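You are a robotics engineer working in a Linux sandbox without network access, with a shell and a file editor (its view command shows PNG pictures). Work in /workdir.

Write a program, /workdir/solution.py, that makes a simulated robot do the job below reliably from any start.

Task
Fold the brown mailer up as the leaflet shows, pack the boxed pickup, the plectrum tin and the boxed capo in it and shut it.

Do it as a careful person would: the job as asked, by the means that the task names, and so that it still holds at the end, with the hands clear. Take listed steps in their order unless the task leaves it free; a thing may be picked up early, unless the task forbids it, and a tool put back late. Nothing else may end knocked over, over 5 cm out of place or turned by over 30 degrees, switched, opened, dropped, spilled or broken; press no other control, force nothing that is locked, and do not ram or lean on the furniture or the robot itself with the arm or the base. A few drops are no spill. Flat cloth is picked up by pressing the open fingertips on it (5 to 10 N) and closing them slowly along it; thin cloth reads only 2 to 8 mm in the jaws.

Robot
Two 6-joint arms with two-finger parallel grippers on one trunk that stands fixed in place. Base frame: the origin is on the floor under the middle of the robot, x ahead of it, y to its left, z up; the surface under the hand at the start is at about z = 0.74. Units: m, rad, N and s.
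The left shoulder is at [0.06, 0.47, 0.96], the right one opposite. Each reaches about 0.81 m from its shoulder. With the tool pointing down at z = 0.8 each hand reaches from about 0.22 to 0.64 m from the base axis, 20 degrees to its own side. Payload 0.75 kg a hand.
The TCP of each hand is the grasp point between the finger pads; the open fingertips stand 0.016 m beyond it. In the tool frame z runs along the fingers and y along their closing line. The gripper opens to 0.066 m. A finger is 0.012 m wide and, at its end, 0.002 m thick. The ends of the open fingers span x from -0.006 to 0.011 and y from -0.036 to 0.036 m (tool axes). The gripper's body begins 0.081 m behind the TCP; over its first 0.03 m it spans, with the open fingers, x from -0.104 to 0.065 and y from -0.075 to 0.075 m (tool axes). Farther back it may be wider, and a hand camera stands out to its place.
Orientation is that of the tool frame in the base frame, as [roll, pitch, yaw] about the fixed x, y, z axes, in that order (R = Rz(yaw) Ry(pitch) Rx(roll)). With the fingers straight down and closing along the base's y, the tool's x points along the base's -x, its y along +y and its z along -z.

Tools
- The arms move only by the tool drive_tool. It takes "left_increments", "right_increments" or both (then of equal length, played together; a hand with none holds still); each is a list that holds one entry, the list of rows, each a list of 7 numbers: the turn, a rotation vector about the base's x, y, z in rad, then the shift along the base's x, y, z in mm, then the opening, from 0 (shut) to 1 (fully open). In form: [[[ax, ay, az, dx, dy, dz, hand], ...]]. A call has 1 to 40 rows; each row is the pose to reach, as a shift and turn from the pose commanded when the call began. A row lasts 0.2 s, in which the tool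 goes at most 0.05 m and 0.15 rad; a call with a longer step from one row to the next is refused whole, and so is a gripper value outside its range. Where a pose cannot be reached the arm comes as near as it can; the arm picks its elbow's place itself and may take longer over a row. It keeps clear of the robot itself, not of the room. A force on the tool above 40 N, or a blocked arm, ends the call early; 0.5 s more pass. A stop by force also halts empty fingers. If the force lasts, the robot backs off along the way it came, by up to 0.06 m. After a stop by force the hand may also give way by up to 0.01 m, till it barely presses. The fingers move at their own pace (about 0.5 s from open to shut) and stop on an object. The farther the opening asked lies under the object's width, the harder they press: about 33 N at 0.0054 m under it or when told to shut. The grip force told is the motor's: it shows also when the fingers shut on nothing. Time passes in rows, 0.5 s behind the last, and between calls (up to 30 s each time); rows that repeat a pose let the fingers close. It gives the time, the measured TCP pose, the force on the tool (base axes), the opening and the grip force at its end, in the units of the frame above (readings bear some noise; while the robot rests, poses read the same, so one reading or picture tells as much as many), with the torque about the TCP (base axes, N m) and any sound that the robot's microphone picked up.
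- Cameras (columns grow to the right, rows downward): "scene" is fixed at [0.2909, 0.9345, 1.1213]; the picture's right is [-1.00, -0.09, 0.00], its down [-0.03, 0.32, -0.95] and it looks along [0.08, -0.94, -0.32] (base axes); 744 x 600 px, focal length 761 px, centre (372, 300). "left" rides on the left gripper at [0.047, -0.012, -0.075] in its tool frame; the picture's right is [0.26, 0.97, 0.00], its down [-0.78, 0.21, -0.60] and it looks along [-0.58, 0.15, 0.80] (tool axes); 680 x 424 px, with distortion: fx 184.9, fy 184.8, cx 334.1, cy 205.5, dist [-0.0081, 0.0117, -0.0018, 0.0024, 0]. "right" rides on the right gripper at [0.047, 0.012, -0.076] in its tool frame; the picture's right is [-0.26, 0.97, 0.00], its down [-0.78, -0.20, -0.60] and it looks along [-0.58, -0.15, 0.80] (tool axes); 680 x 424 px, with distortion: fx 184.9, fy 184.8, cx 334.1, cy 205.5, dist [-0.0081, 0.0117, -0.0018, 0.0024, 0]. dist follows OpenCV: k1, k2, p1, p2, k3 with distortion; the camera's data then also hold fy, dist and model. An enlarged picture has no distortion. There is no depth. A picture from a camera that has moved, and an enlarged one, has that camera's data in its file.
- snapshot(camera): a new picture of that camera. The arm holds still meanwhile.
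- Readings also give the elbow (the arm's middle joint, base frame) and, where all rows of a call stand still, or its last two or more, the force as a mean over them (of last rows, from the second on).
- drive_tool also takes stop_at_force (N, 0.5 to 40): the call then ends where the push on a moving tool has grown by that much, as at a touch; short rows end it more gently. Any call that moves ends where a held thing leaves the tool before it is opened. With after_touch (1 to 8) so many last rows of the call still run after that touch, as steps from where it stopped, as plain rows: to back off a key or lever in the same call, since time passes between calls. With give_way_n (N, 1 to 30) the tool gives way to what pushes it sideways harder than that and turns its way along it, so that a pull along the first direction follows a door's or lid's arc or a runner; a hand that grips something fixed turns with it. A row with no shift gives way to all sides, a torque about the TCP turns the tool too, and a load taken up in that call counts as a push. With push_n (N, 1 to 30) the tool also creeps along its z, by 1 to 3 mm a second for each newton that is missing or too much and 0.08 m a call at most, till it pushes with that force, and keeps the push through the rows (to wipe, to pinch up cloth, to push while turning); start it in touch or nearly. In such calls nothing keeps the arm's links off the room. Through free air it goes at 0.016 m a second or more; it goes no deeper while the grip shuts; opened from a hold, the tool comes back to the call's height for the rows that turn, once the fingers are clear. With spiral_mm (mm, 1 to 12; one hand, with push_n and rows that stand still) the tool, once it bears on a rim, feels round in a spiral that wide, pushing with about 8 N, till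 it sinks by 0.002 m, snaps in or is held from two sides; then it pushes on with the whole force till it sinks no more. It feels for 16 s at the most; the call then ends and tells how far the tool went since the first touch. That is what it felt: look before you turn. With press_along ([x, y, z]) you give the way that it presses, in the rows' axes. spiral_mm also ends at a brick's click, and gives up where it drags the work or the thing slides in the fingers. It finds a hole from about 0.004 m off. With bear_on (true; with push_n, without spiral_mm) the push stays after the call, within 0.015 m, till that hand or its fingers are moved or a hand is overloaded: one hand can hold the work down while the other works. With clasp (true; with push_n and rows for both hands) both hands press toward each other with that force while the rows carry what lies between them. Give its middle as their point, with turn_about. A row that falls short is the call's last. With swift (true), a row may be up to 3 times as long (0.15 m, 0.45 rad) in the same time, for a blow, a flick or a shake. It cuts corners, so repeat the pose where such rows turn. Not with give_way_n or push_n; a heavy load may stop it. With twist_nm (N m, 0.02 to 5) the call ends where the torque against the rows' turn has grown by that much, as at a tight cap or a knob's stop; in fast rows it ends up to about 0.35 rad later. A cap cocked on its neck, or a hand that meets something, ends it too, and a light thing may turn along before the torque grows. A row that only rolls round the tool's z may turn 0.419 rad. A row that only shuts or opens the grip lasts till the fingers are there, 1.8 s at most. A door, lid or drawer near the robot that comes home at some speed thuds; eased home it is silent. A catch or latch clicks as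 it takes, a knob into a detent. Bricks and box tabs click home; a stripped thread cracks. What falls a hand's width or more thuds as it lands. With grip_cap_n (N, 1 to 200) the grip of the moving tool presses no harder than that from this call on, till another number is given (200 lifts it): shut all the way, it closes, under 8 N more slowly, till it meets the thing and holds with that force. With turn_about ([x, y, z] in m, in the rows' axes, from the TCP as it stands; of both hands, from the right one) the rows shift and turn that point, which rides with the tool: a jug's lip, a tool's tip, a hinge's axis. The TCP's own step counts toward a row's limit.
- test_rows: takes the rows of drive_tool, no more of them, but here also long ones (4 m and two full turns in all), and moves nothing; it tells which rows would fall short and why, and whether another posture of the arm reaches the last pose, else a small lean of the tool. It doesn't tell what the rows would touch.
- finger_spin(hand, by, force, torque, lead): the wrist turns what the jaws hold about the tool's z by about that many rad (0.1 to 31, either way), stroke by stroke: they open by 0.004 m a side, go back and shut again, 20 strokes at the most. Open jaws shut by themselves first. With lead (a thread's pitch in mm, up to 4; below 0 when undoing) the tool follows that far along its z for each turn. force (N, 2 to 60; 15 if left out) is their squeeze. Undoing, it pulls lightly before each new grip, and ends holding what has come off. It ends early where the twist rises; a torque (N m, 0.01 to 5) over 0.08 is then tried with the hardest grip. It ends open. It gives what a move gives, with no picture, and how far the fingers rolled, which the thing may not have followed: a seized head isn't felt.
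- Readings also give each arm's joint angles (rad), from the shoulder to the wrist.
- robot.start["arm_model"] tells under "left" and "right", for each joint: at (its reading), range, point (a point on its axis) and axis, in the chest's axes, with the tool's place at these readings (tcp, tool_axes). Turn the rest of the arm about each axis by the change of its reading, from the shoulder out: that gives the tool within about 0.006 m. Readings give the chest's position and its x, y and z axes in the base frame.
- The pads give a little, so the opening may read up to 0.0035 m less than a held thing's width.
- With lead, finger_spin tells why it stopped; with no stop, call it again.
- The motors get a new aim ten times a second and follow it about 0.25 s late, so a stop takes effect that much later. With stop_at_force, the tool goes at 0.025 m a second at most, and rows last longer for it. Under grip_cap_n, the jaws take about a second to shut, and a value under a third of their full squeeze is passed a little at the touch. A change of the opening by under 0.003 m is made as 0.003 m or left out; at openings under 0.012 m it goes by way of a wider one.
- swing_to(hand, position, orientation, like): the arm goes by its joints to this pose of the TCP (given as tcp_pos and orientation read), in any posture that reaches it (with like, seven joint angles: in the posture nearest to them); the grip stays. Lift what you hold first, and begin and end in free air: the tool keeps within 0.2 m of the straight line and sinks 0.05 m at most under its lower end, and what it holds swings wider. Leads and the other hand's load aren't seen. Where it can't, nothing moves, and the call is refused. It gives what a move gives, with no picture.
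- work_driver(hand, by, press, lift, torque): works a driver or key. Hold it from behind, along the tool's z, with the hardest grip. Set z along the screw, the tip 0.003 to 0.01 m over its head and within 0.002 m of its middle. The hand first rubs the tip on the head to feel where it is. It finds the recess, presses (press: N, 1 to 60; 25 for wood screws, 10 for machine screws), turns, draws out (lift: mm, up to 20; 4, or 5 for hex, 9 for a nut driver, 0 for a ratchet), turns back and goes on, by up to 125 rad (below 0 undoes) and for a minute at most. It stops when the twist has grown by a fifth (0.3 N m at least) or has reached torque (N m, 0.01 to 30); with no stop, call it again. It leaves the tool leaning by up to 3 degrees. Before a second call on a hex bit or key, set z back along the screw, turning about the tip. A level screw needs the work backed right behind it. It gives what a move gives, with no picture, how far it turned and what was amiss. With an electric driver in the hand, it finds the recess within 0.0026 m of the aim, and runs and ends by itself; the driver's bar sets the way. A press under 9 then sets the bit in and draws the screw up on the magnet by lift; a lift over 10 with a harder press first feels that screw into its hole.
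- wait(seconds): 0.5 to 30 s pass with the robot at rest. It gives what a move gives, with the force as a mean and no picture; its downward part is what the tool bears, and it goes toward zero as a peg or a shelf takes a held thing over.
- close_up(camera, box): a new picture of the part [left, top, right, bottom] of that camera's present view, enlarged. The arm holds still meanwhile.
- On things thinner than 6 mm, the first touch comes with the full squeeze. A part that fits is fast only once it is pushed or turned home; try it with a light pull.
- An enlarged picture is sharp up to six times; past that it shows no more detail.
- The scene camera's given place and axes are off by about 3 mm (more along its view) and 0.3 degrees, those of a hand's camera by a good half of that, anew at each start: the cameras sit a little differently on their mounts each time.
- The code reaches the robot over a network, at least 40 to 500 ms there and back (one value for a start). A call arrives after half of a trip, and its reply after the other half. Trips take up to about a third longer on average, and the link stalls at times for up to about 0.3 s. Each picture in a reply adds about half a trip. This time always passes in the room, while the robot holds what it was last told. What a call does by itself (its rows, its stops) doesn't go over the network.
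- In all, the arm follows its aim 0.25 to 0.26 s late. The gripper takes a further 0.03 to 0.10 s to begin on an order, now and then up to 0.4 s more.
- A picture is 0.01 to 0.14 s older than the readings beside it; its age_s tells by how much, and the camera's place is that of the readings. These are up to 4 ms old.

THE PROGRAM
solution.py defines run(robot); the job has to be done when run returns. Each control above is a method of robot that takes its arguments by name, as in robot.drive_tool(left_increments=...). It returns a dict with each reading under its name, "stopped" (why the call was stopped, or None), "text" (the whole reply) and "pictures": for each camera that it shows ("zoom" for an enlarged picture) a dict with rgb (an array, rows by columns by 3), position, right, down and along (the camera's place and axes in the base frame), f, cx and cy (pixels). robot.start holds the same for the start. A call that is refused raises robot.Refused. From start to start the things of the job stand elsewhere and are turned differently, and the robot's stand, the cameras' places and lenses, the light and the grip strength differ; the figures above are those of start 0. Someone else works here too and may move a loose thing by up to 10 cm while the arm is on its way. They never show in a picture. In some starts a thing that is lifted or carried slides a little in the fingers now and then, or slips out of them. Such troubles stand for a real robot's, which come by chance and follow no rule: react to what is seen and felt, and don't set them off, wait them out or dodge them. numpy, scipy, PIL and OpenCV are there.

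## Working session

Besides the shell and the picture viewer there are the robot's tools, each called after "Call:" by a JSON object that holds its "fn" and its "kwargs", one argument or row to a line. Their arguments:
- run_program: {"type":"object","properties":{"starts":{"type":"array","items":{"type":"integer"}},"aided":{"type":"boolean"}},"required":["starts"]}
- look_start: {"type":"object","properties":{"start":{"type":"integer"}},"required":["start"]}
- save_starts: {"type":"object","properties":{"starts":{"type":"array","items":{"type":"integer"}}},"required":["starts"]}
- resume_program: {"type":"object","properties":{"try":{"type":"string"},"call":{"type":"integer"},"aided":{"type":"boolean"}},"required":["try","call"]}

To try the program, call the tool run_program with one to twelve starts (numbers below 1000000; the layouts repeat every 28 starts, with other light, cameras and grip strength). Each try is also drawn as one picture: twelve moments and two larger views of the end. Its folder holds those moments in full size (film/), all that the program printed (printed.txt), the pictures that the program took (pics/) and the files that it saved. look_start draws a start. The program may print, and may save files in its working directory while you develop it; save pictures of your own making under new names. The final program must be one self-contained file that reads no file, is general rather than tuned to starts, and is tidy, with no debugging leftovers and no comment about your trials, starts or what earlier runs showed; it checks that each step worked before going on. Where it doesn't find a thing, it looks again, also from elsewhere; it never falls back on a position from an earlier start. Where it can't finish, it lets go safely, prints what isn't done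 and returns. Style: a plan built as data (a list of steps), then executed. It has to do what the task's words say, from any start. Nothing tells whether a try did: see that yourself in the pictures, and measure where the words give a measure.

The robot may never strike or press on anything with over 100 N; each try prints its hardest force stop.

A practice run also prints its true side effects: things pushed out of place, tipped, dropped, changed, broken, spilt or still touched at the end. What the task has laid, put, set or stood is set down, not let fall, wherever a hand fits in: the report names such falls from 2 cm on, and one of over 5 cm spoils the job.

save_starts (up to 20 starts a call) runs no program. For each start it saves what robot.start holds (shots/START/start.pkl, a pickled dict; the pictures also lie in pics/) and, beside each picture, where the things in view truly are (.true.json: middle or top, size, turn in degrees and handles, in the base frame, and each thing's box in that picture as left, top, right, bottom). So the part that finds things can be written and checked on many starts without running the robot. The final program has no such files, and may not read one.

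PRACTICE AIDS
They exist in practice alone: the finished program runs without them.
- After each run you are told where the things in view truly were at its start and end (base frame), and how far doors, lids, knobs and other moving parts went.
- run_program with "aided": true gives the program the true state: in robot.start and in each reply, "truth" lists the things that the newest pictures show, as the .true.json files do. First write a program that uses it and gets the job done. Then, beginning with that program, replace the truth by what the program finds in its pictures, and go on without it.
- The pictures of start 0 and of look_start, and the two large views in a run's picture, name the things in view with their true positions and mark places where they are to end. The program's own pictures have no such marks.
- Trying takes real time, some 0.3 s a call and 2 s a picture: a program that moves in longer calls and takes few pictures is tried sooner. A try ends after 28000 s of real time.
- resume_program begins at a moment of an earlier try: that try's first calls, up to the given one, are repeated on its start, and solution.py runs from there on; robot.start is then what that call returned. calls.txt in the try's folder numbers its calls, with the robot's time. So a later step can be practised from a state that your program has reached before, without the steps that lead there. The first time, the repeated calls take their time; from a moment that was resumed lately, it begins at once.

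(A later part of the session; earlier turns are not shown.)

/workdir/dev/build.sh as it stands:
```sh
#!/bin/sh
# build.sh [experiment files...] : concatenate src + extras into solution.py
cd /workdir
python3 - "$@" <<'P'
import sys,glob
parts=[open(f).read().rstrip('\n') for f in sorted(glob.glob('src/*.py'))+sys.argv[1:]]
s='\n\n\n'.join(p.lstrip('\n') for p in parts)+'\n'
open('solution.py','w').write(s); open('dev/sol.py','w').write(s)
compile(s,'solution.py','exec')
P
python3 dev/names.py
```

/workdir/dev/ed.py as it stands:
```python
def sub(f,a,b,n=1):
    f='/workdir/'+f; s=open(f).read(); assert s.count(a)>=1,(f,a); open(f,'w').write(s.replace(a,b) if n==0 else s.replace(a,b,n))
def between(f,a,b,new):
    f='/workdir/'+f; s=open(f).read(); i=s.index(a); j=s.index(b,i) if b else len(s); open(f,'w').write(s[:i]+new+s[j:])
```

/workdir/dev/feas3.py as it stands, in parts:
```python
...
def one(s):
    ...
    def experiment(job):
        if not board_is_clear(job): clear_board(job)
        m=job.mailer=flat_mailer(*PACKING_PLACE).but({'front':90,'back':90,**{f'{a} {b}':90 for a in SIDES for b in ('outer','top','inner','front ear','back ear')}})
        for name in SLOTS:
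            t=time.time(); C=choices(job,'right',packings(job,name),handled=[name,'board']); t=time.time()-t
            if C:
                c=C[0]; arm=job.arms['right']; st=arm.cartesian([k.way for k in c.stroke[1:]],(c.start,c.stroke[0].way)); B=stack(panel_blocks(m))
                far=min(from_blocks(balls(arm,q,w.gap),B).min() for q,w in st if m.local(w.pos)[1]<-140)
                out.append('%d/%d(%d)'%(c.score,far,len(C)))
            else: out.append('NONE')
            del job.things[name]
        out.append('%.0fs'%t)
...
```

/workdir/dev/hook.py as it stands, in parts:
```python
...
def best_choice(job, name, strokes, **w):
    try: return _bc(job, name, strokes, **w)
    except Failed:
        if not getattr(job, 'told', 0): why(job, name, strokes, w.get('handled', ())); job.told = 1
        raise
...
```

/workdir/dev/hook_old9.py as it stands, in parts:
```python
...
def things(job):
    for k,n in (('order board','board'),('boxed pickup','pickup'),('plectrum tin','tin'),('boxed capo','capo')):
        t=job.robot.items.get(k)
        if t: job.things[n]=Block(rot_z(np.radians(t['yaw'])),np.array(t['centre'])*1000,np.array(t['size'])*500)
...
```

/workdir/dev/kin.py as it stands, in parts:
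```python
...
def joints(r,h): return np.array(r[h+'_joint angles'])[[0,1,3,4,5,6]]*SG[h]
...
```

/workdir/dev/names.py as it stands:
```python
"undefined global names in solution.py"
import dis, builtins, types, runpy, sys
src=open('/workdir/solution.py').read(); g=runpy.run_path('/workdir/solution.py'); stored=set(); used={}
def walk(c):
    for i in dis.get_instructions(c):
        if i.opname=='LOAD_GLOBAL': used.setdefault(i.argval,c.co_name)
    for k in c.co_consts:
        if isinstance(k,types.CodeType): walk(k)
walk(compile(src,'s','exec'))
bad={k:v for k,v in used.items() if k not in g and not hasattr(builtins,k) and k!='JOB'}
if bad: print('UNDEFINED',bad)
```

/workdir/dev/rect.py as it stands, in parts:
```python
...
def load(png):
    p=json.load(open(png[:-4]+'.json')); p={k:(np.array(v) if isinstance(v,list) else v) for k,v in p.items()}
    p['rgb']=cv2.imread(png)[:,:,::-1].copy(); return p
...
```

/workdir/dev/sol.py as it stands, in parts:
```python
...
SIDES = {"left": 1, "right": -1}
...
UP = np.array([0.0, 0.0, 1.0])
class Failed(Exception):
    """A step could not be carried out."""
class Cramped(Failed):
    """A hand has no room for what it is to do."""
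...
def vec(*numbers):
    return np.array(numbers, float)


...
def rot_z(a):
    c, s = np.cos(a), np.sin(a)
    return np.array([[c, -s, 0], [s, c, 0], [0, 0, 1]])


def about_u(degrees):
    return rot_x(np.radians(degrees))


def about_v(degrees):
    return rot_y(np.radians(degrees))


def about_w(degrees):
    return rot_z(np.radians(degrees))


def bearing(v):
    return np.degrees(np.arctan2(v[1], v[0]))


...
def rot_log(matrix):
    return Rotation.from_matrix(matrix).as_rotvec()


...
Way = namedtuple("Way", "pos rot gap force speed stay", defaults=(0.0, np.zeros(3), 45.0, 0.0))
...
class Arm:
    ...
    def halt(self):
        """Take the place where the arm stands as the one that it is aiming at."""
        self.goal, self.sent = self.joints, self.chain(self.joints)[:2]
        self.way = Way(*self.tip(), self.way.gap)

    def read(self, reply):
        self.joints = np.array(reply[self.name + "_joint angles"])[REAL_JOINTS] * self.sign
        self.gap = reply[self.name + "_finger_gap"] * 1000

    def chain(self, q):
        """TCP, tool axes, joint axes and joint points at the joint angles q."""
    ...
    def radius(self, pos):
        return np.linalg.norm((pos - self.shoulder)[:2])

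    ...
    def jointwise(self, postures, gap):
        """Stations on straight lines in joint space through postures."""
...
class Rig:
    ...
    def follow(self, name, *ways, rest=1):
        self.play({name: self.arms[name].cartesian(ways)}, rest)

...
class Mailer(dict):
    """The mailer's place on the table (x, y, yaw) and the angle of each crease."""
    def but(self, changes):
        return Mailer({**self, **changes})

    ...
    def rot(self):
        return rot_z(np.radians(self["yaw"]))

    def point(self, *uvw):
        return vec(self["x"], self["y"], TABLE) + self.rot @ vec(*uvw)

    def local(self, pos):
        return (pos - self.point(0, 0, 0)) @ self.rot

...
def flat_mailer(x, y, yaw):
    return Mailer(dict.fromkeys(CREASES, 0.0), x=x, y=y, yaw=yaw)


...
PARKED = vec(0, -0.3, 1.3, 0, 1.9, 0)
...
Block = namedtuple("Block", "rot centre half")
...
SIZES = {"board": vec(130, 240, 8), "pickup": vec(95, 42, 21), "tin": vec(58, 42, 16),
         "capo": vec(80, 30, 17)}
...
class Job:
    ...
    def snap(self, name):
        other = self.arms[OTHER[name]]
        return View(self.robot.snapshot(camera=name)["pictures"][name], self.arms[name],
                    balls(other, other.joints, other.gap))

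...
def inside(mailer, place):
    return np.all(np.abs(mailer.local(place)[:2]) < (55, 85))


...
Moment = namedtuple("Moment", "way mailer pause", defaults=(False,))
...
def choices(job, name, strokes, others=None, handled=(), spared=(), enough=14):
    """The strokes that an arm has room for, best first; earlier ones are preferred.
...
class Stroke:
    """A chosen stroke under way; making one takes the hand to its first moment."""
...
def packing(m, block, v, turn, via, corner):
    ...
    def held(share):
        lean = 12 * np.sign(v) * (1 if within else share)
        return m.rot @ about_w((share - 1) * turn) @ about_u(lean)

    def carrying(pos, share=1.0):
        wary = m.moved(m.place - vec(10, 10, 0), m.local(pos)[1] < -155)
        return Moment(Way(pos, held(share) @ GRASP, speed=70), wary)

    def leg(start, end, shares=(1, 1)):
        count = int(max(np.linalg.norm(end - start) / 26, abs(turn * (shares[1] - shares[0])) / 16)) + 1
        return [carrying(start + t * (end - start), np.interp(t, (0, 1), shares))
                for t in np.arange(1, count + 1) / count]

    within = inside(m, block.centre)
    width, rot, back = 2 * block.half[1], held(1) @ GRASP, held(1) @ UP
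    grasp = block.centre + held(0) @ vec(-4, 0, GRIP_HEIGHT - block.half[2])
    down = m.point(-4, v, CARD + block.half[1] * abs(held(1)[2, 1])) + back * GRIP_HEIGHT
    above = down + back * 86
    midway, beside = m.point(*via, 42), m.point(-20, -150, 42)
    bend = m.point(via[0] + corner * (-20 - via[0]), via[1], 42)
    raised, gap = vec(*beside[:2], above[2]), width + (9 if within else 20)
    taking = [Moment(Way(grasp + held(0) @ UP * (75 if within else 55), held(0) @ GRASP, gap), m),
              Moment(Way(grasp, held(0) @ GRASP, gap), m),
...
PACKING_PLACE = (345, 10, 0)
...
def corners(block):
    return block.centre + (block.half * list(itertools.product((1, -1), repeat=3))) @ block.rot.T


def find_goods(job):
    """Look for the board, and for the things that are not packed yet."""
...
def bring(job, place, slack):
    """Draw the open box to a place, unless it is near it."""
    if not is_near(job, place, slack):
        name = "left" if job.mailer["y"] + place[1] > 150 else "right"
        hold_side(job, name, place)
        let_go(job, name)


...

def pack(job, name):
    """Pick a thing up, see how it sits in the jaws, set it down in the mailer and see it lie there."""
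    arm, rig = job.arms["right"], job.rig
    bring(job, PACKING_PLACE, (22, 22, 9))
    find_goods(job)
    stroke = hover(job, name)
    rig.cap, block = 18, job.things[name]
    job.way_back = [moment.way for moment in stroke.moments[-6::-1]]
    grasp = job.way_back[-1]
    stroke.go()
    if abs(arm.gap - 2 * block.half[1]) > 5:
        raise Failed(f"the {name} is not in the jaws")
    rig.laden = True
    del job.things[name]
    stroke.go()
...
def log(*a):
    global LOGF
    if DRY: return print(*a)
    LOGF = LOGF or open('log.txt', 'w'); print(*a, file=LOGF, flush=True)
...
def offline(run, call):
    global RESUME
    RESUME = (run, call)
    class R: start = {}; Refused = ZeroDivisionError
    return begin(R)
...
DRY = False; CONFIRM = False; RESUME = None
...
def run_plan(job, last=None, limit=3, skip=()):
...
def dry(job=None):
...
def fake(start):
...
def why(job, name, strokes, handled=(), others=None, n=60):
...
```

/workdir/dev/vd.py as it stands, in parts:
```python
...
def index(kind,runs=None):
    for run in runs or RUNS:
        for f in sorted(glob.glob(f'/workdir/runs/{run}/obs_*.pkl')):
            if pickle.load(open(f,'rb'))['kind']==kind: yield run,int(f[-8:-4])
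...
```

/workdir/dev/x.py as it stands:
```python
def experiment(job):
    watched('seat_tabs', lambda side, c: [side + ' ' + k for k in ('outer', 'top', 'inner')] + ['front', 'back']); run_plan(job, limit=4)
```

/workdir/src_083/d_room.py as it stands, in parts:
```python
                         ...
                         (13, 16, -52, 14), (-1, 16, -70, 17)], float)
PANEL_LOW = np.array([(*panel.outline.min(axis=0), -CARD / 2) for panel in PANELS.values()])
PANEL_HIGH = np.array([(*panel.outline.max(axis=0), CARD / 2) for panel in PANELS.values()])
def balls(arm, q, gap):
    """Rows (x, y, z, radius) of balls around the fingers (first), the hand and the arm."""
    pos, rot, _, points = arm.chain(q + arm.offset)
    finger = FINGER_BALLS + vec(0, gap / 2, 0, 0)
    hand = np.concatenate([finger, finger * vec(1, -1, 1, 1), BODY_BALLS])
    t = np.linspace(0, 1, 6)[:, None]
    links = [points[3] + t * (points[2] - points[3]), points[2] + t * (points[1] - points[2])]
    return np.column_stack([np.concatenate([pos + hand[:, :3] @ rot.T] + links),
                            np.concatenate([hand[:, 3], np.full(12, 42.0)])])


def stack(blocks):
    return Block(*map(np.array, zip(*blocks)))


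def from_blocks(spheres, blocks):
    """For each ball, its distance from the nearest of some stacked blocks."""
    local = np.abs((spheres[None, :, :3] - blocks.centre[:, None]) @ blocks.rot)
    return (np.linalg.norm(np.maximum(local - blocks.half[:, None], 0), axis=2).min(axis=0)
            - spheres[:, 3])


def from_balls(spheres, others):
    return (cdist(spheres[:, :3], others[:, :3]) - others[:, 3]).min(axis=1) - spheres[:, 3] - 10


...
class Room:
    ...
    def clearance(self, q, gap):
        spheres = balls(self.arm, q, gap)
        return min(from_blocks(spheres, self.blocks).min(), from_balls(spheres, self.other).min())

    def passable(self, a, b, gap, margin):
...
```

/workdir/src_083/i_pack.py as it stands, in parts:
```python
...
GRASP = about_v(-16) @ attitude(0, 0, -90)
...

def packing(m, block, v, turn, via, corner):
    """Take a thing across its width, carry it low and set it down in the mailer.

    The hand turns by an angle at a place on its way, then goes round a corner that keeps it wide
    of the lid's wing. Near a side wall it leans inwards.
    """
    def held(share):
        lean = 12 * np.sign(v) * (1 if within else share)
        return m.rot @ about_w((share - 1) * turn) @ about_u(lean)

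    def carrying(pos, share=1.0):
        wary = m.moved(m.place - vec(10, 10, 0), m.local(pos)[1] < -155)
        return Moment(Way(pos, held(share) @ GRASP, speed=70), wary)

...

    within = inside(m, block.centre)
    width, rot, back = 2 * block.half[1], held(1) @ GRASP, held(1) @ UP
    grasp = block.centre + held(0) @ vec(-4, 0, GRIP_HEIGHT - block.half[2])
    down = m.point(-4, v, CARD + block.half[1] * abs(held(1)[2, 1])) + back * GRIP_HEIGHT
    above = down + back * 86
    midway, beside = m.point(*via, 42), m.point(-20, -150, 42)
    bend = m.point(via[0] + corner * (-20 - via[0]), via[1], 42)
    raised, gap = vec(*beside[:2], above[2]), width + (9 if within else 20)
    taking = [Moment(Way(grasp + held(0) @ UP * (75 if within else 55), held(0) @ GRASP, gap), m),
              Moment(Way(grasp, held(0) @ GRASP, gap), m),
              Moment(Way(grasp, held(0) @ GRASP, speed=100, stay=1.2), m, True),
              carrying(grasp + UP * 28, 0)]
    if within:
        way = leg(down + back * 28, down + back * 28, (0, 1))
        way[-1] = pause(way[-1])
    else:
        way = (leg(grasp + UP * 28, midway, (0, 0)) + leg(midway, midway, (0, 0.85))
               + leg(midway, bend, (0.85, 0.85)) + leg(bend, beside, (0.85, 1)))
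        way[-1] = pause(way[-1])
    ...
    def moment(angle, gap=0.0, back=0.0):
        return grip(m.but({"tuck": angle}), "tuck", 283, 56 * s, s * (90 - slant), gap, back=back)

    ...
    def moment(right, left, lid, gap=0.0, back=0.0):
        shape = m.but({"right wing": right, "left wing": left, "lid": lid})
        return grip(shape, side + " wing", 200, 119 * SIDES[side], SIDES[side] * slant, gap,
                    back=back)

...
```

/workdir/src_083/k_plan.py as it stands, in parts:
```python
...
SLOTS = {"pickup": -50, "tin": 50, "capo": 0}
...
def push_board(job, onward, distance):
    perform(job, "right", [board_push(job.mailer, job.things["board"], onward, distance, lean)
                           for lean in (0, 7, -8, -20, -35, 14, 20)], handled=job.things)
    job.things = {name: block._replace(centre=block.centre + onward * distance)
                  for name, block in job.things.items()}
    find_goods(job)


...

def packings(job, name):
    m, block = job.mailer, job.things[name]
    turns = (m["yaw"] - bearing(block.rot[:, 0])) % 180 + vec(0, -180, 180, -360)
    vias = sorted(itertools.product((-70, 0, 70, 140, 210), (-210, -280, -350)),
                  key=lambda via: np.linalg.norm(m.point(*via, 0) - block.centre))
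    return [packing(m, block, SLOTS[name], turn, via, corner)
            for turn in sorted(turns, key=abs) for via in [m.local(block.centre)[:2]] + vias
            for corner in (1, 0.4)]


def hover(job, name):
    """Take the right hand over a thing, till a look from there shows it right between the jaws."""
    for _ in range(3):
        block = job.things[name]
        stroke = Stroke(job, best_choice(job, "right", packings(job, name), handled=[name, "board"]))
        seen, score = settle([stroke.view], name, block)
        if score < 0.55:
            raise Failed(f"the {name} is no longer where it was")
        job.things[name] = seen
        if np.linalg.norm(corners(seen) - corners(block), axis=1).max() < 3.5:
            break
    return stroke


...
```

```bash
cd /workdir && sh dev/build.sh dev/hook.py dev/x.py && cd dev && python3 - <<'P'
from sol import *
import sol,pickle
np.set_printoptions(precision=2)
for r,c,n,name in (('083_start91',75,105,'right'),('083_start82',65,125,'left')):
    job=offline(r,c); d=pickle.load(open(f'/workdir/runs/{r}/obs_{n:04d}.pkl','rb'))
    job.mailer=Mailer(d['prior']); job.doubtful=d['focus']; job.things={k:Block(*v) for k,v in d['things'].items()}
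    for a in job.arms.values(): a.goal=PARKED
    q=d['views'][-1]['joints']; arm=job.arms[name]; arm.joints=q; arm.halt()
    for k in range(6):
        room=job.room(name); room.other=d['views'][-1]['hidden']
        qq=q+np.random.normal(0,.004,6)
        route=room.route(qq,PARKED,66); arm.goal=qq; st=arm.jointwise(route,66); R0=arm.chain(qq)[1]
        ang=[np.linalg.norm(rot_log(w.rot@R0.T)) for _,w in st]
        print(r,len(route),len(st),'max turn %.2f'%max(ang),'min radius %.0f'%min(arm.radius(arm.chain(q)[3][3]) for q,_ in st), route[:-1])
P
grep -n -E "^  look|CP" ../runs/082_start68/log.txt | tail -12 | cut -c1-90; grep -n swing ../runs/082_start68/calls.txt | tr '\n' ' '
```

```text
083_start91 2 38 max turn 3.13 min radius 0 [array([-0.  , -0.66,  1.13, -0.09,  1.19, -0.25])]
083_start91 1 29 max turn 3.13 min radius 221 []
083_start91 1 29 max turn 3.14 min radius 221 []
083_start91 1 29 max turn 3.14 min radius 221 []
083_start91 1 29 max turn 3.13 min radius 221 []
083_start91 1 29 max turn 3.13 min radius 221 []
083_start82 3 34 max turn 2.53 min radius 3 [array([-1.12,  0.47,  1.36,  0.28,  1.5 ,  1.26]), array([-0.33, -0.64,  1.1 ,  0.05,  1.22,  0.09])]
083_start82 3 34 max turn 2.53 min radius 4 [array([-1.12,  0.47,  1.37,  0.28,  1.5 ,  1.26]), array([-0.33, -0.64,  1.1 ,  0.04,  1.22,  0.09])]
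083_start82 3 34 max turn 2.53 min radius 3 [array([-1.12,  0.47,  1.36,  0.28,  1.51,  1.25]), array([-0.33, -0.64,  1.1 ,  0.04,  1.22,  0.09])]
083_start82 3 34 max turn 2.53 min radius 3 [array([-1.11,  0.47,  1.36,  0.27,  1.51,  1.26]), array([-0.33, -0.64,  1.1 ,  0.04,  1.22,  0.09])]
083_start82 3 34 max turn 2.53 min radius 3 [array([-1.12,  0.47,  1.36,  0.28,  1.5 ,  1.26]), array([-0.33, -0.64,  1.1 ,  0.04,  1.22,  0.09])]
083_start82 3 34 max turn 2.53 min radius 3 [array([-1.11,  0.47,  1.36,  0.28,  1.5 ,  1.26]), array([-0.33, -0.64,  1.1 ,  0.04,  1.22,  0.09])]
87:== CP 398 before pack the pickup x1 t=1392
93:  look 441 v5 a0.77 x=241 y=188 yaw=-5 moved [-105  182   -5]
94:== CP 441 before pack the tin x1 t=1542
96:  look 455 v3 a0.83 front=90 back=90 lid=18 tuck=1 LFE=90 LBE=90 LW=-2 LO=90 LT=90 LI=9
97:== CP 455 before pack the tin x2 t=1607
99:  look 468 v3 a0.73 front=90 back=90 lid=18 tuck=0 LFE=90 LBE=90 LW=-1 LO=90 LT=90 LI=9
100:== CP 468 before pack the tin x3 t=1642
102:  look 480 v3 a0.72 x=346 y=10 yaw=0 moved [1 0 0]
110:  look 497 v3 a0.69 front=90 back=90 lid=17 tuck=-1 LFE=90 LBE=90 LW=-3 LO=90 LT=90 LI
111:== CP 497 before pack the tin x4 t=1744
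113:  look 512 v3 a0.74 front=90 back=90 lid=17 tuck=-1 LFE=90 LBE=90 LW=-2 LO=90 LT=90 LI
114:== CP 515 end t=1801
1:1 2.0 s swing_to 2:2 3.5 s swing_to 184:184 605.5 s swing_to 196:196 672.1 s swing_to 443:443 1567.7 s swing_to 446:446 1576.9 s swing_to 447:447 1577.9 s swing_to 457:457 1615.5 s swing_to 460:460 1624.5 s swing_to 461:461 1625.5 s swing_to 488:488 1718.9 s swing_to 489:489 1719.9 s swing_to 503:503 1771.8 s swing_to 504:504 1772.8 s swing_to 513:513 1800.0 s swing_to 514:514 1801.0 s swing_to 
```

```bash
cd /workdir
cd dev && python3 - <<'P'
from ed import *
sub('src/d_room.py','''        spheres = balls(self.arm, q, gap)
        return min(from_blocks(spheres, self.blocks).min(), from_balls(spheres, self.other).min())
''','''        """The room round the arm; its wrist also keeps off the axis of its first joint."""
        spheres = balls(self.arm, q, gap)
        wrist = spheres[-LINK_BALLS, :3] - self.arm.shoulder
        return min(from_blocks(spheres, self.blocks).min(), from_balls(spheres, self.other).min(),
                   wrist @ rot_z(q[0])[:, 0] - 80)
''')
sub('src/d_room.py','''    t = np.linspace(0, 1, 6)[:, None]
''','''    t = np.linspace(0, 1, LINK_BALLS // 2)[:, None]
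''')
sub('src/d_room.py','np.full(12, 42.0)','np.full(LINK_BALLS, 42.0)')
sub('src/d_room.py','PANEL_LOW =','LINK_BALLS = 12\nPANEL_LOW =')
# grasp in a crowd
sub('src/i_pack.py','def packing(m, block, v, turn, via, corner):','def packing(m, block, margins, v, turn, via, corner):')
sub('src/i_pack.py','''    The hand turns by an angle at a place on its way, then goes round a corner that keeps it wide
    of the lid's wing. Near a side wall it leans inwards.
''','''    The fingers come down at some margins from its sides. The hand turns by an angle at a place on
    its way, then goes round a corner that keeps it wide of the lid's wing. Near a side wall it
    leans inwards.
''')
sub('src/i_pack.py','''    raised, gap = vec(*beside[:2], above[2]), width + (9 if within else 20)
    taking = [Moment(Way(grasp + held(0) @ UP * (75 if within else 55), held(0) @ GRASP, gap), m),
              Moment(Way(grasp, held(0) @ GRASP, gap), m),
''','''    raised, gap = vec(*beside[:2], above[2]), width + sum(margins)
    astride = grasp + block.rot[:, 1] * (margins[0] - margins[1]) / 2
    taking = [Moment(Way(astride + held(0) @ UP * (75 if within else 55), held(0) @ GRASP, gap), m),
              Moment(Way(astride, held(0) @ GRASP, gap), m),
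''')
between('src/k_plan.py','def packings(job, name):','def hover(','''def packings(job, name):
    """Ways to pack a thing; those come first that do not carry it over the others."""
    m, block = job.mailer, job.things[name]
    others = [job.things[other] for other in job.things if other not in (name, "board")]

    def room(points):
        flat = [(*point[:2], block.centre[2], 0) for point in points]
        return from_blocks(np.array(flat), stack(others)) if others else np.full(len(flat), 99)

    beside = block.centre + np.outer((1, -1), block.rot[:, 1] * block.half[1])
    margins = (4.5, 4.5) if inside(m, block.centre) else np.clip(room(beside) / 2 - 1, 2, 10)
    turns = (m["yaw"] - bearing(block.rot[:, 0])) % 180 + vec(0, -180, 180, -360)
    vias = sorted(itertools.product((-70, 0, 70, 140, 210), (-210, -280, -350)),
                  key=lambda via: np.linalg.norm(m.point(*via, 0) - block.centre))
    strokes = [packing(m, block, margins, SLOTS[name], turn, via, corner)
               for turn in sorted(turns, key=abs) for via in [m.local(block.centre)[:2]] + vias
               for corner in (1, 0.4)]
    return sorted(strokes, key=lambda stroke: np.sum(
        room([moment.way.pos for moment in stroke[4:]]) < 18))


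''')
sub('src/k_plan.py','handled=[name, "board"]','handled=job.things')
s=open('feas3.py').read().replace("handled=[name,'board']","handled=job.things").replace("out.append('%d/%d(%d)'%(c.score,far,len(C)))","""O=[b for k,b in job.things.items() if k not in (name,'board')]; P=np.array([k.way.pos for k in c.stroke[3:-5]]); cr=O and (from_blocks(np.array([(*p[:2],756,0) for p in P]),stack(O))<18).sum()
                out.append('%d/%d x%s L%d'%(c.score,far,cr or 0,np.linalg.norm(np.diff(P,axis=0),axis=1).sum()/10))""")
open('feas3.py','w').write(s)
P
cd .. && sh dev/build.sh dev/hook.py dev/x.py && cd dev && time python3 feas3.py
```

```text
0: 0/16 x2 L57 4/29 x0 L37 2/29 x0 L41 3s  | 1: 3/18 x0 L67 3/34 x0 L47 0/29 x0 L44 3s  | 2: 1/15 x3 L53 -1/38 x0 L53 1/12 x0 L35 3s  | 3: 1/19 x2 L53 -1/38 x0 L52 1/14 x0 L36 2s  | 4: 1/19 x3 L57 -1/38 x0 L55 3/12 x0 L34 3s  | 5: 3/19 x4 L54 3/9 x0 L65 1/9 x0 L32 2s  | 6: 3/12 x0 L29 0/38 x0 L60 0/29 x0 L62 3s  | 7: 4/19 x0 L42 3/14 x0 L59 3/15 x0 L54 4s  | 8: 1/19 x0 L48 3/38 x0 L47 2/29 x0 L45 3s  | 9: 3/19 x0 L46 3/38 x0 L47 -1/29 x0 L60 3s  | 10: 3/19 x0 L33 0/9 x2 L72 1/26 x0 L47 3s  | 11: 0/19 x0 L48 0/38 x0 L52 1/29 x0 L55 3s  | 12: 1/19 x3 L70 4/10 x0 L58 3/28 x0 L45 3s  | 13: 3/15 x0 L33 3/38 x0 L50 0/29 x0 L47 3s  | 14: 4/19 x0 L35 4/34 x0 L38 -1/29 x0 L58 2s  | 15: 3/19 x0 L58 3/10 x0 L53 0/9 x0 L60 1s  | 16: 4/19 x0 L70 3/38 x0 L68 -1/29 x0 L58 2s  | 17: 3/19 x0 L35 3/21 x0 L48 0/29 x0 L46 4s  | 18: 0/16 x1 L41 0/24 x0 L48 1/29 x0 L44 2s  | 19: 2/19 x4 L52 3/9 x0 L65 1/11 x0 L31 4s  | 20: 3/19 x0 L32 3/14 x0 L40 1/29 x0 L44 4s  | 21: 3/19 x2 L50 2/38 x2 L53 2/29 x0 L32 3s  | 22: 3/19 x0 L66 3/38 x0 L60 0/29 x0 L67 2s  | 23: 3/19 x0 L45 0/38 x0 L64 0/-2 x0 L51 4s  | 24: 4/19 x0 L37 3/26 x0 L41 -1/29 x0 L54 3s  | 25: 3/19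 x1 L42 3/38 x0 L45 0/10 x0 L36 3s  | 26: 3/19 x0 L47 1/38 x0 L67 1/29 x0 L40 1s  | 27: 0/19 x3 L47 -1/38 x0 L53 0/13 x0 L38 3s 
real	2m9.138s
user	3m47.841s
sys	0m0.539s
```

```bash
cd /workdir/dev && python3 - <<'P'
import glob,pickle,json,numpy as np
for r in sorted(glob.glob('/workdir/runs/08[123]_*')):
    s=int(r.split('start')[1])%28
    T={t['name']:np.array(t['centre'])*1000 for c in ('scene','left','right') for t in json.load(open(f'/workdir/shots/{s}/pics/000_{c}.true.json'))['things']}
    last={'pickup':T.get('boxed pickup'),'tin':T.get('plectrum tin'),'capo':T.get('boxed capo')}; m=T['brown mailer'][:2]; out=[]
    for i,f in enumerate(sorted(glob.glob(r+'/obs_*.pkl'))):
        d=pickle.load(open(f,'rb')); n=int(f[-8:-4])
        if i==0 and 'x' in d['true'] and np.hypot(d['true']['x']-m[0],d['true']['y']-m[1])>3: out.append('M moved')
        mv={}
        for k in last:
            if k in d['fresh']:
                c=np.array(d['items'][k]['centre'])*1000
                if last[k] is not None and np.linalg.norm(c-last[k])>8 and c[2]>755 and c[2]<759: mv[k[0]]=int(np.linalg.norm(c-last[k]))
                last[k]=c
        if mv and (len(mv)<3 or np.ptp(list(mv.values()))>15): out.append(f'{n}:{mv}')
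    print(r[-11:],*out[:5])
P
```

```text
Traceback (most recent call last):
  File "<stdin>", line 4, in <module>
KeyError: 'centre'
```

```bash
cd /workdir/dev && cat > moved.py <<'P'
import glob,pickle,json,sys,numpy as np
for r in sorted(glob.glob('/workdir/runs/%s_*'%sys.argv[1])):
    s=int(r.split('start')[1])%28
    T={t['name']:np.array(t['centre'])*1000 for c in ('scene','left','right') for t in json.load(open(f'/workdir/shots/{s}/pics/000_{c}.true.json'))['things'] if 'centre' in t}
    last={'pickup':T.get('boxed pickup'),'tin':T.get('plectrum tin'),'capo':T.get('boxed capo')}; m=T['brown mailer'][:2]; out=[]
    for i,f in enumerate(sorted(glob.glob(r+'/obs_*.pkl'))):
        d=pickle.load(open(f,'rb')); n=int(f[-8:-4])
        if i==0 and 'x' in d['true'] and np.hypot(d['true']['x']-m[0],d['true']['y']-m[1])>3: out.append('M moved')
        mv={}
        for k in last:
            if k in d['fresh']:
                c=np.array(d['items'][k]['centre'])*1000
                if last[k] is not None and np.linalg.norm(c-last[k])>8 and c[2]>755 and c[2]<759: mv[k[0]]=int(np.linalg.norm(c-last[k]))
                last[k]=c
        if mv and (len(mv)<3 or np.ptp(list(mv.values()))>15): out.append(f'{n}:{mv}')
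    print(r[-11:],*out[:5],end=' | ')
P
python3 moved.py '08[123]'
```

```text
081_start58 | 081_start59 419:{'p': 180} 445:{'p': 179} 471:{'p': 181} | 081_start62 | 081_start63 | 081_start65 | 081_start67 | 082_start68 | 082_start70 | 082_start71 417:{'c': 26} 507:{'c': 114} | 082_start73 511:{'c': 224} | 082_start74 | 082_start76 | 083_start77 | 083_start79 | 083_start80 | 083_start82 | 083_start84 | 083_start87 | 083_start91 | 083_start96 | 
```

```bash
cd /workdir && grep -n "def wall_side" -A16 src/h_fold.py; grep -n "def board_push" -A16 src/h_fold.py
```

```text
49:def wall_side(m, side, u, tilt, place):
50-    """Pinch a finished side wall from above, draw the mailer to a place and press it down."""
51-    def moment(share, height=42.0, gap=0.0, press=0.0):
52-        return at(m.moved(place, share), (u, 94.8 * SIDES[side], height),
53-                  about_v(-tilt) @ attitude(0, 0, 90), gap, force=-UP * press)
54-
55-    return [moment(0, 88, 34), moment(0, 42, 34), moment(0), moment(0.5), pause(moment(1)),
56-            moment(1, press=8)]
57-
58-
59-def back_stop(m, side, lean, azimuth):
60-    """Shut fingers stand on the table behind the back wall, so that the mailer cannot slide."""
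61-    s = SIDES[side]
62-    return slowly([at(m, (69 + away, 68 * s, height), attitude(azimuth * s, lean, azimuth * s),
63-                      force=-UP * press) for away, height, press
64-                   in ((20, 30, 0), (12, 9, 0), (0, 7, 0), (0, 0, 0), (0, 0, 10))], 30)
65-
28:def board_push(m, board, onward, distance, lean):
29-    """Open fingertips push on the middle of an edge of the board."""
30-    rot = attitude(bearing(onward), lean, bearing(onward) + 90)
31-    edge = vec(*board.centre[:2], TABLE + 3.5) - onward * (np.abs(onward @ board.rot) @ board.half)
32-    return [Moment(Way(edge + onward * (along - 6) + UP * rise, rot, JAWS, onward * push), m)
33-            for along, rise, push in ((-14, 50, 0), (-14, 0, 0), (0, 0, 0), (distance / 8, 0, 1.2),
34-                                      (distance, 0, 1.2), (distance - 14, 0, 0),
35-                                      (distance - 14, 50, 0))]
36-
37-
38-def wall_top(m, side, v, slant, place):
39-    """Pinch the front wall from its top edge, set it upright at a place and press it down."""
40-    def moment(share, gap=0.0, back=0.0, press=0.0):
41-        shape = m.moved(place, share).but({"front": m["front"] + share * (90 - m["front"])})
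42-        return grip(shape, "front", -100, v * SIDES[side], SIDES[side] * (180 - slant), gap,
43-                    -UP * press, back)
44-
```

```bash
cd /workdir/dev && python3 - <<'P'
from ed import *
sub('src/i_pack.py','''        lean = 12 * np.sign(v) * (1 if within else share)
        return m.rot @ about_w((share - 1) * turn) @ about_u(lean)
''','''        lean = 12 * np.clip((share * v + (1 - share) * aside * within) / 50, -1, 1)
        return m.rot @ about_w((share - 1) * turn) @ about_u(lean)
''')
sub('src/i_pack.py','''    within = inside(m, block.centre)
''','''    within, aside = inside(m, block.centre), m.local(block.centre) @ about_w(-turn)[:, 1]
''')
sub('src/k_plan.py','''    bring(job, PACKING_PLACE, (22, 22, 9))
    find_goods(job)
    stroke = hover(job, name)
''','''    if not lay_free(job, name):
        return
    stroke = hover(job, name)
''')
sub('src/k_plan.py','''def pack(job, name):''','''def lay_free(job, name):
    """Whether a thing is seen clear of the box; if not, the box is slid to and fro to free it."""
    bring(job, PACKING_PLACE, (22, 22, 9))
    with suppress(Failed):
        find_goods(job)
    if name in job.things:
        block = job.things[name]
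        against = np.all(np.abs(job.mailer.local(corners(block))[:, :2]) < (75, 126), axis=1).any()
        if inside(job.mailer, block.centre) or not against:
            return True
    for shift in (30, -35):
        bring(job, PACKING_PLACE + vec(0, shift, 0), (10, 10, 5))
    return False


def pack(job, name):''')
P
cat > x_drop.py <<'E'
PLAN = {0: ('above', 'raised', 'carry'), 1: ('wall', 'above', 'raised'), 2: ('raised', 'wall', 'above'), 3: ('carry', 'low', 'wall'), 4: ('outer', 'inner', 'outer'), 5: ('inner', 'outer', 'low')}
_pack = pack; _carry = carry_on; DROP = {}
def pack(job, name):
    DROP['name'] = name
    if name not in DROP: DROP[name] = PLAN[DROP['k']][list(SLOTS).index(name)]
    return _pack(job, name)
def carry_on(job, name, moments):
    where = job.rig.laden and DROP.get(DROP.get('name'))
    if where and not DRY:
        P = np.array([job.mailer.local(k.way.pos) for k in moments]); top = P[:, 2] > 80; i = None
        if where == 'carry' and not top.any(): i = len(P) // 2
        elif top.any() and where != 'carry':
            v = {'above': SLOTS[DROP['name']], 'raised': -150, 'wall': -95, 'outer': -112, 'inner': -75, 'low': -150}[where]
            i = np.argmin(np.abs(P[:, 1] - v) + np.abs(P[:, 2] - (65 if where == 'low' else 92)))
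        if i is not None:
            _carry(job, name, moments[:i + 1]); arm = job.arms[name]; DROP[DROP['name']] = None; job.rig.laden = False
            job.rig.follow(name, arm.way._replace(gap=arm.gap + 12, speed=100), rest=3); job.rig.follow(name, arm.way._replace(gap=0., speed=100))
            job.snap(name); t = job.robot.items[DROP['name']]
            log('  DROP', where, P[i].round(), '->', job.mailer.local(np.array(t['centre']) * 1000).round(), 'yaw %.0f tilt %.0f' % (t['yaw'], t['tilt']), DROP['name'] in job.robot.fresh)
            raise Failed('test drop ' + where)
    _carry(job, name, moments)
def experiment(job):
    DROP['k'] = int(os.getcwd().split('start')[-1]) % 6 if 'start' in os.getcwd() else int(abs(job.arms['left'].joints[0]) * 1000) % 6
    run_plan(job, limit=5)
E
cd .. && sh dev/build.sh dev/hook.py dev/x_drop.py && cd dev && python3 -c "import sol; sol.dry(sol.fake(2))" | tail -3; cat > /tmp/t.py <<'P'
import sys; sys.path.insert(0,'/workdir/dev')
import sol; from sol import *
job=fake(2)
def experiment(job):
    m=job.mailer=flat_mailer(*PACKING_PLACE).but({'front':90,'back':90,**{f'{a} {b}':90 for a in SIDES for b in ('outer','top','inner','front ear','back ear')}}); job.locked={'left','right'}
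    for sh in (30,-35,0): bring(job,PACKING_PLACE+vec(0,sh,0),(10,10,5)); print(job.mailer.place)
    for name in SLOTS:
        out=[]
        for u,v,yaw in ((0,-50,0),(0,-65,5),(0,0,0),(0,60,0),(0,-30,30),(0,30,-40),(0,-20,90),(25,20,90),(-25,20,90),(-20,-150,0),(-20,-150,40),(-20,-160,-50),(-20,-175,90)):
            job.things[name]=Block(about_w(yaw),m.point(u,v,3+SIZES[name][2]/2),SIZES[name]/2); job.mailer=m
            C=choices(job,'right',packings(job,name),handled=job.things); out.append('%d'%C[0].score if C else 'NONE')
        print(name,*out); del job.things[name]
sol.experiment=experiment; dry(job)
P
python3 /tmp/t.py
```

```text
== end t=2099
* DONE {} x=307 y=152 yaw=11
cpu 39 s, robot 2099 s
    0 right 15 at [-10. -95.  42.] lean 25 az 180 close 90 q345 [-0.5  0.8  1.5]
(np.float64(345.0), np.float64(40.0), np.float64(0.0))
    0 right 15 at [-10. -95.  42.] lean 25 az 180 close 90 q345 [-0.5  0.9  1.5]
(np.float64(345.0), np.float64(-25.0), np.float64(0.0))
    0 right 15 at [-10. -95.  42.] lean 25 az 180 close 90 q345 [-0.6  0.7  1.5]
(np.float64(345.0), np.float64(10.0), np.float64(0.0))
pickup 2 0 3 2 3 4 NONE NONE NONE NONE 3 4 0
tin 2 0 3 2 3 4 NONE NONE NONE NONE 3 4 0
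capo 2 0 2 2 2 3 NONE NONE NONE NONE 2 3 -1
cpu 30 s, robot 154 s
```

```bash
cd /workdir/dev && cat > /tmp/t2.py <<'P'
import sys; sys.path.insert(0,'/workdir/dev')
import sol; from sol import *
job=fake(2)
def experiment(job):
    m=job.mailer=flat_mailer(*PACKING_PLACE).but({'front':90,'back':90,**{f'{a} {b}':90 for a in SIDES for b in ('outer','top','inner','front ear','back ear')}}); job.locked={'left','right'}
    name='tin'; job.things[name]=Block(about_w(0),m.point(-20,-150,8),SIZES[name]/2); S=packings(job,name); print(len(S))
    why(job,'right',S[::14],job.things)
    print([m.local(k.way.pos).round().tolist() for k in S[0][:9]])
sol.experiment=experiment; dry(job)
P
python3 /tmp/t2.py
```

```text
128
     opt 0 -10 around0#24@1 | -19 lid#24@19
     opt 1 -999 jump@22 j5 | -19 lid#24@38
     opt 2 -999 jump@27 j5 | -999 unreach@12
     opt 3 -12 RW#18@8 | -28 RW#24@4
     opt 4 -999 unreach@39 | -999 unreach@22
     opt 5 -19 RW#26@1 | -999 unreach@14
     opt 6 -10 around0#24@1 | -19 lid#24@30
     opt 7 -10 around0#24@1 | -23 RW#24@4
     opt 8 -999 jump@17 j5 | -19 lid#24@34
     opt 9 -999 unreach@34 | -999 unreach@17
[[-24.0, -150.0, 60.0], [-24.0, -150.0, 6.0], [-24.0, -150.0, 6.0], [-24.0, -150.0, 34.0], [-20.0, -150.0, 42.0], [-20.0, -150.0, 42.0], [-20.0, -150.0, 42.0], [-20.0, -150.0, 42.0], [-20.0, -150.0, 60.0]]
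cpu 1 s, robot 0 s
```

```bash
cd /workdir/dev && python3 - <<'P'
from ed import *
sub('src/i_pack.py','def packing(m, block, margins, v, turn, via, corner):','def packing(m, block, margins, pitch, v, turn, via, corner):')
sub('src/i_pack.py','''    The fingers come down at some margins from its sides. The hand turns by an angle at a place on
    its way, then goes round a corner that keeps it wide of the lid's wing. Near a side wall it
    leans inwards.
''','''    The fingers come down at some margins from its sides, steeper than usual by a pitch. The hand
    turns by an angle at a place on its way, then goes round a corner that keeps it wide of the
    lid's wing. Near a side wall it leans inwards.
''')
sub('src/i_pack.py','about_w((share - 1) * turn) @ about_u(lean)','about_w((share - 1) * turn) @ about_u(lean) @ about_v((1 - share) * pitch)')
sub('src/k_plan.py','def packings(job, name):','def packings(job, name, pitch):')
sub('src/k_plan.py','packing(m, block, margins, SLOTS','packing(m, block, margins, pitch, SLOTS')
sub('src/k_plan.py','''def hover(job, name):''','''def best_packing(job, name):
    for pitch in (0, 11, 20):
        for choice in choices(job, "right", packings(job, name, pitch), handled=job.things):
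            return choice
    raise Cramped(f"no room to take the {name}")


def hover(job, name):''')
sub('src/k_plan.py','Stroke(job, best_choice(job, "right", packings(job, name), handled=job.things))','Stroke(job, best_packing(job, name))')
sub('dev/feas3.py',"packings(job,name)","packings(job,name,0)")
s=open('/tmp/t.py').read().replace("C=choices(job,'right',packings(job,name),handled=job.things); out.append('%d'%C[0].score if C else 'NONE')","out.append(next((str(p) for p in (0,11,20) if choices(job,'right',packings(job,name,p),handled=job.things)),'NONE'))").replace("(-20,-175,90))","(-20,-175,90),(-40,-150,0),(-55,-160,10),(-70,-210,0),(-40,-160,-20),(10,-150,0),(-20,-150,70))").replace("for name in SLOTS","for name in ['pickup']").replace("for sh in (30,-35,0)","for sh in ()")
open('/tmp/t.py','w').write(s)
P
cd .. && sh dev/build.sh dev/hook.py dev/x_drop.py && python3 /tmp/t.py
```

```text
pickup 0 0 0 0 0 0 NONE NONE NONE 11 0 0 0 11 11 0 0 0 0
cpu 28 s, robot 0 s
```

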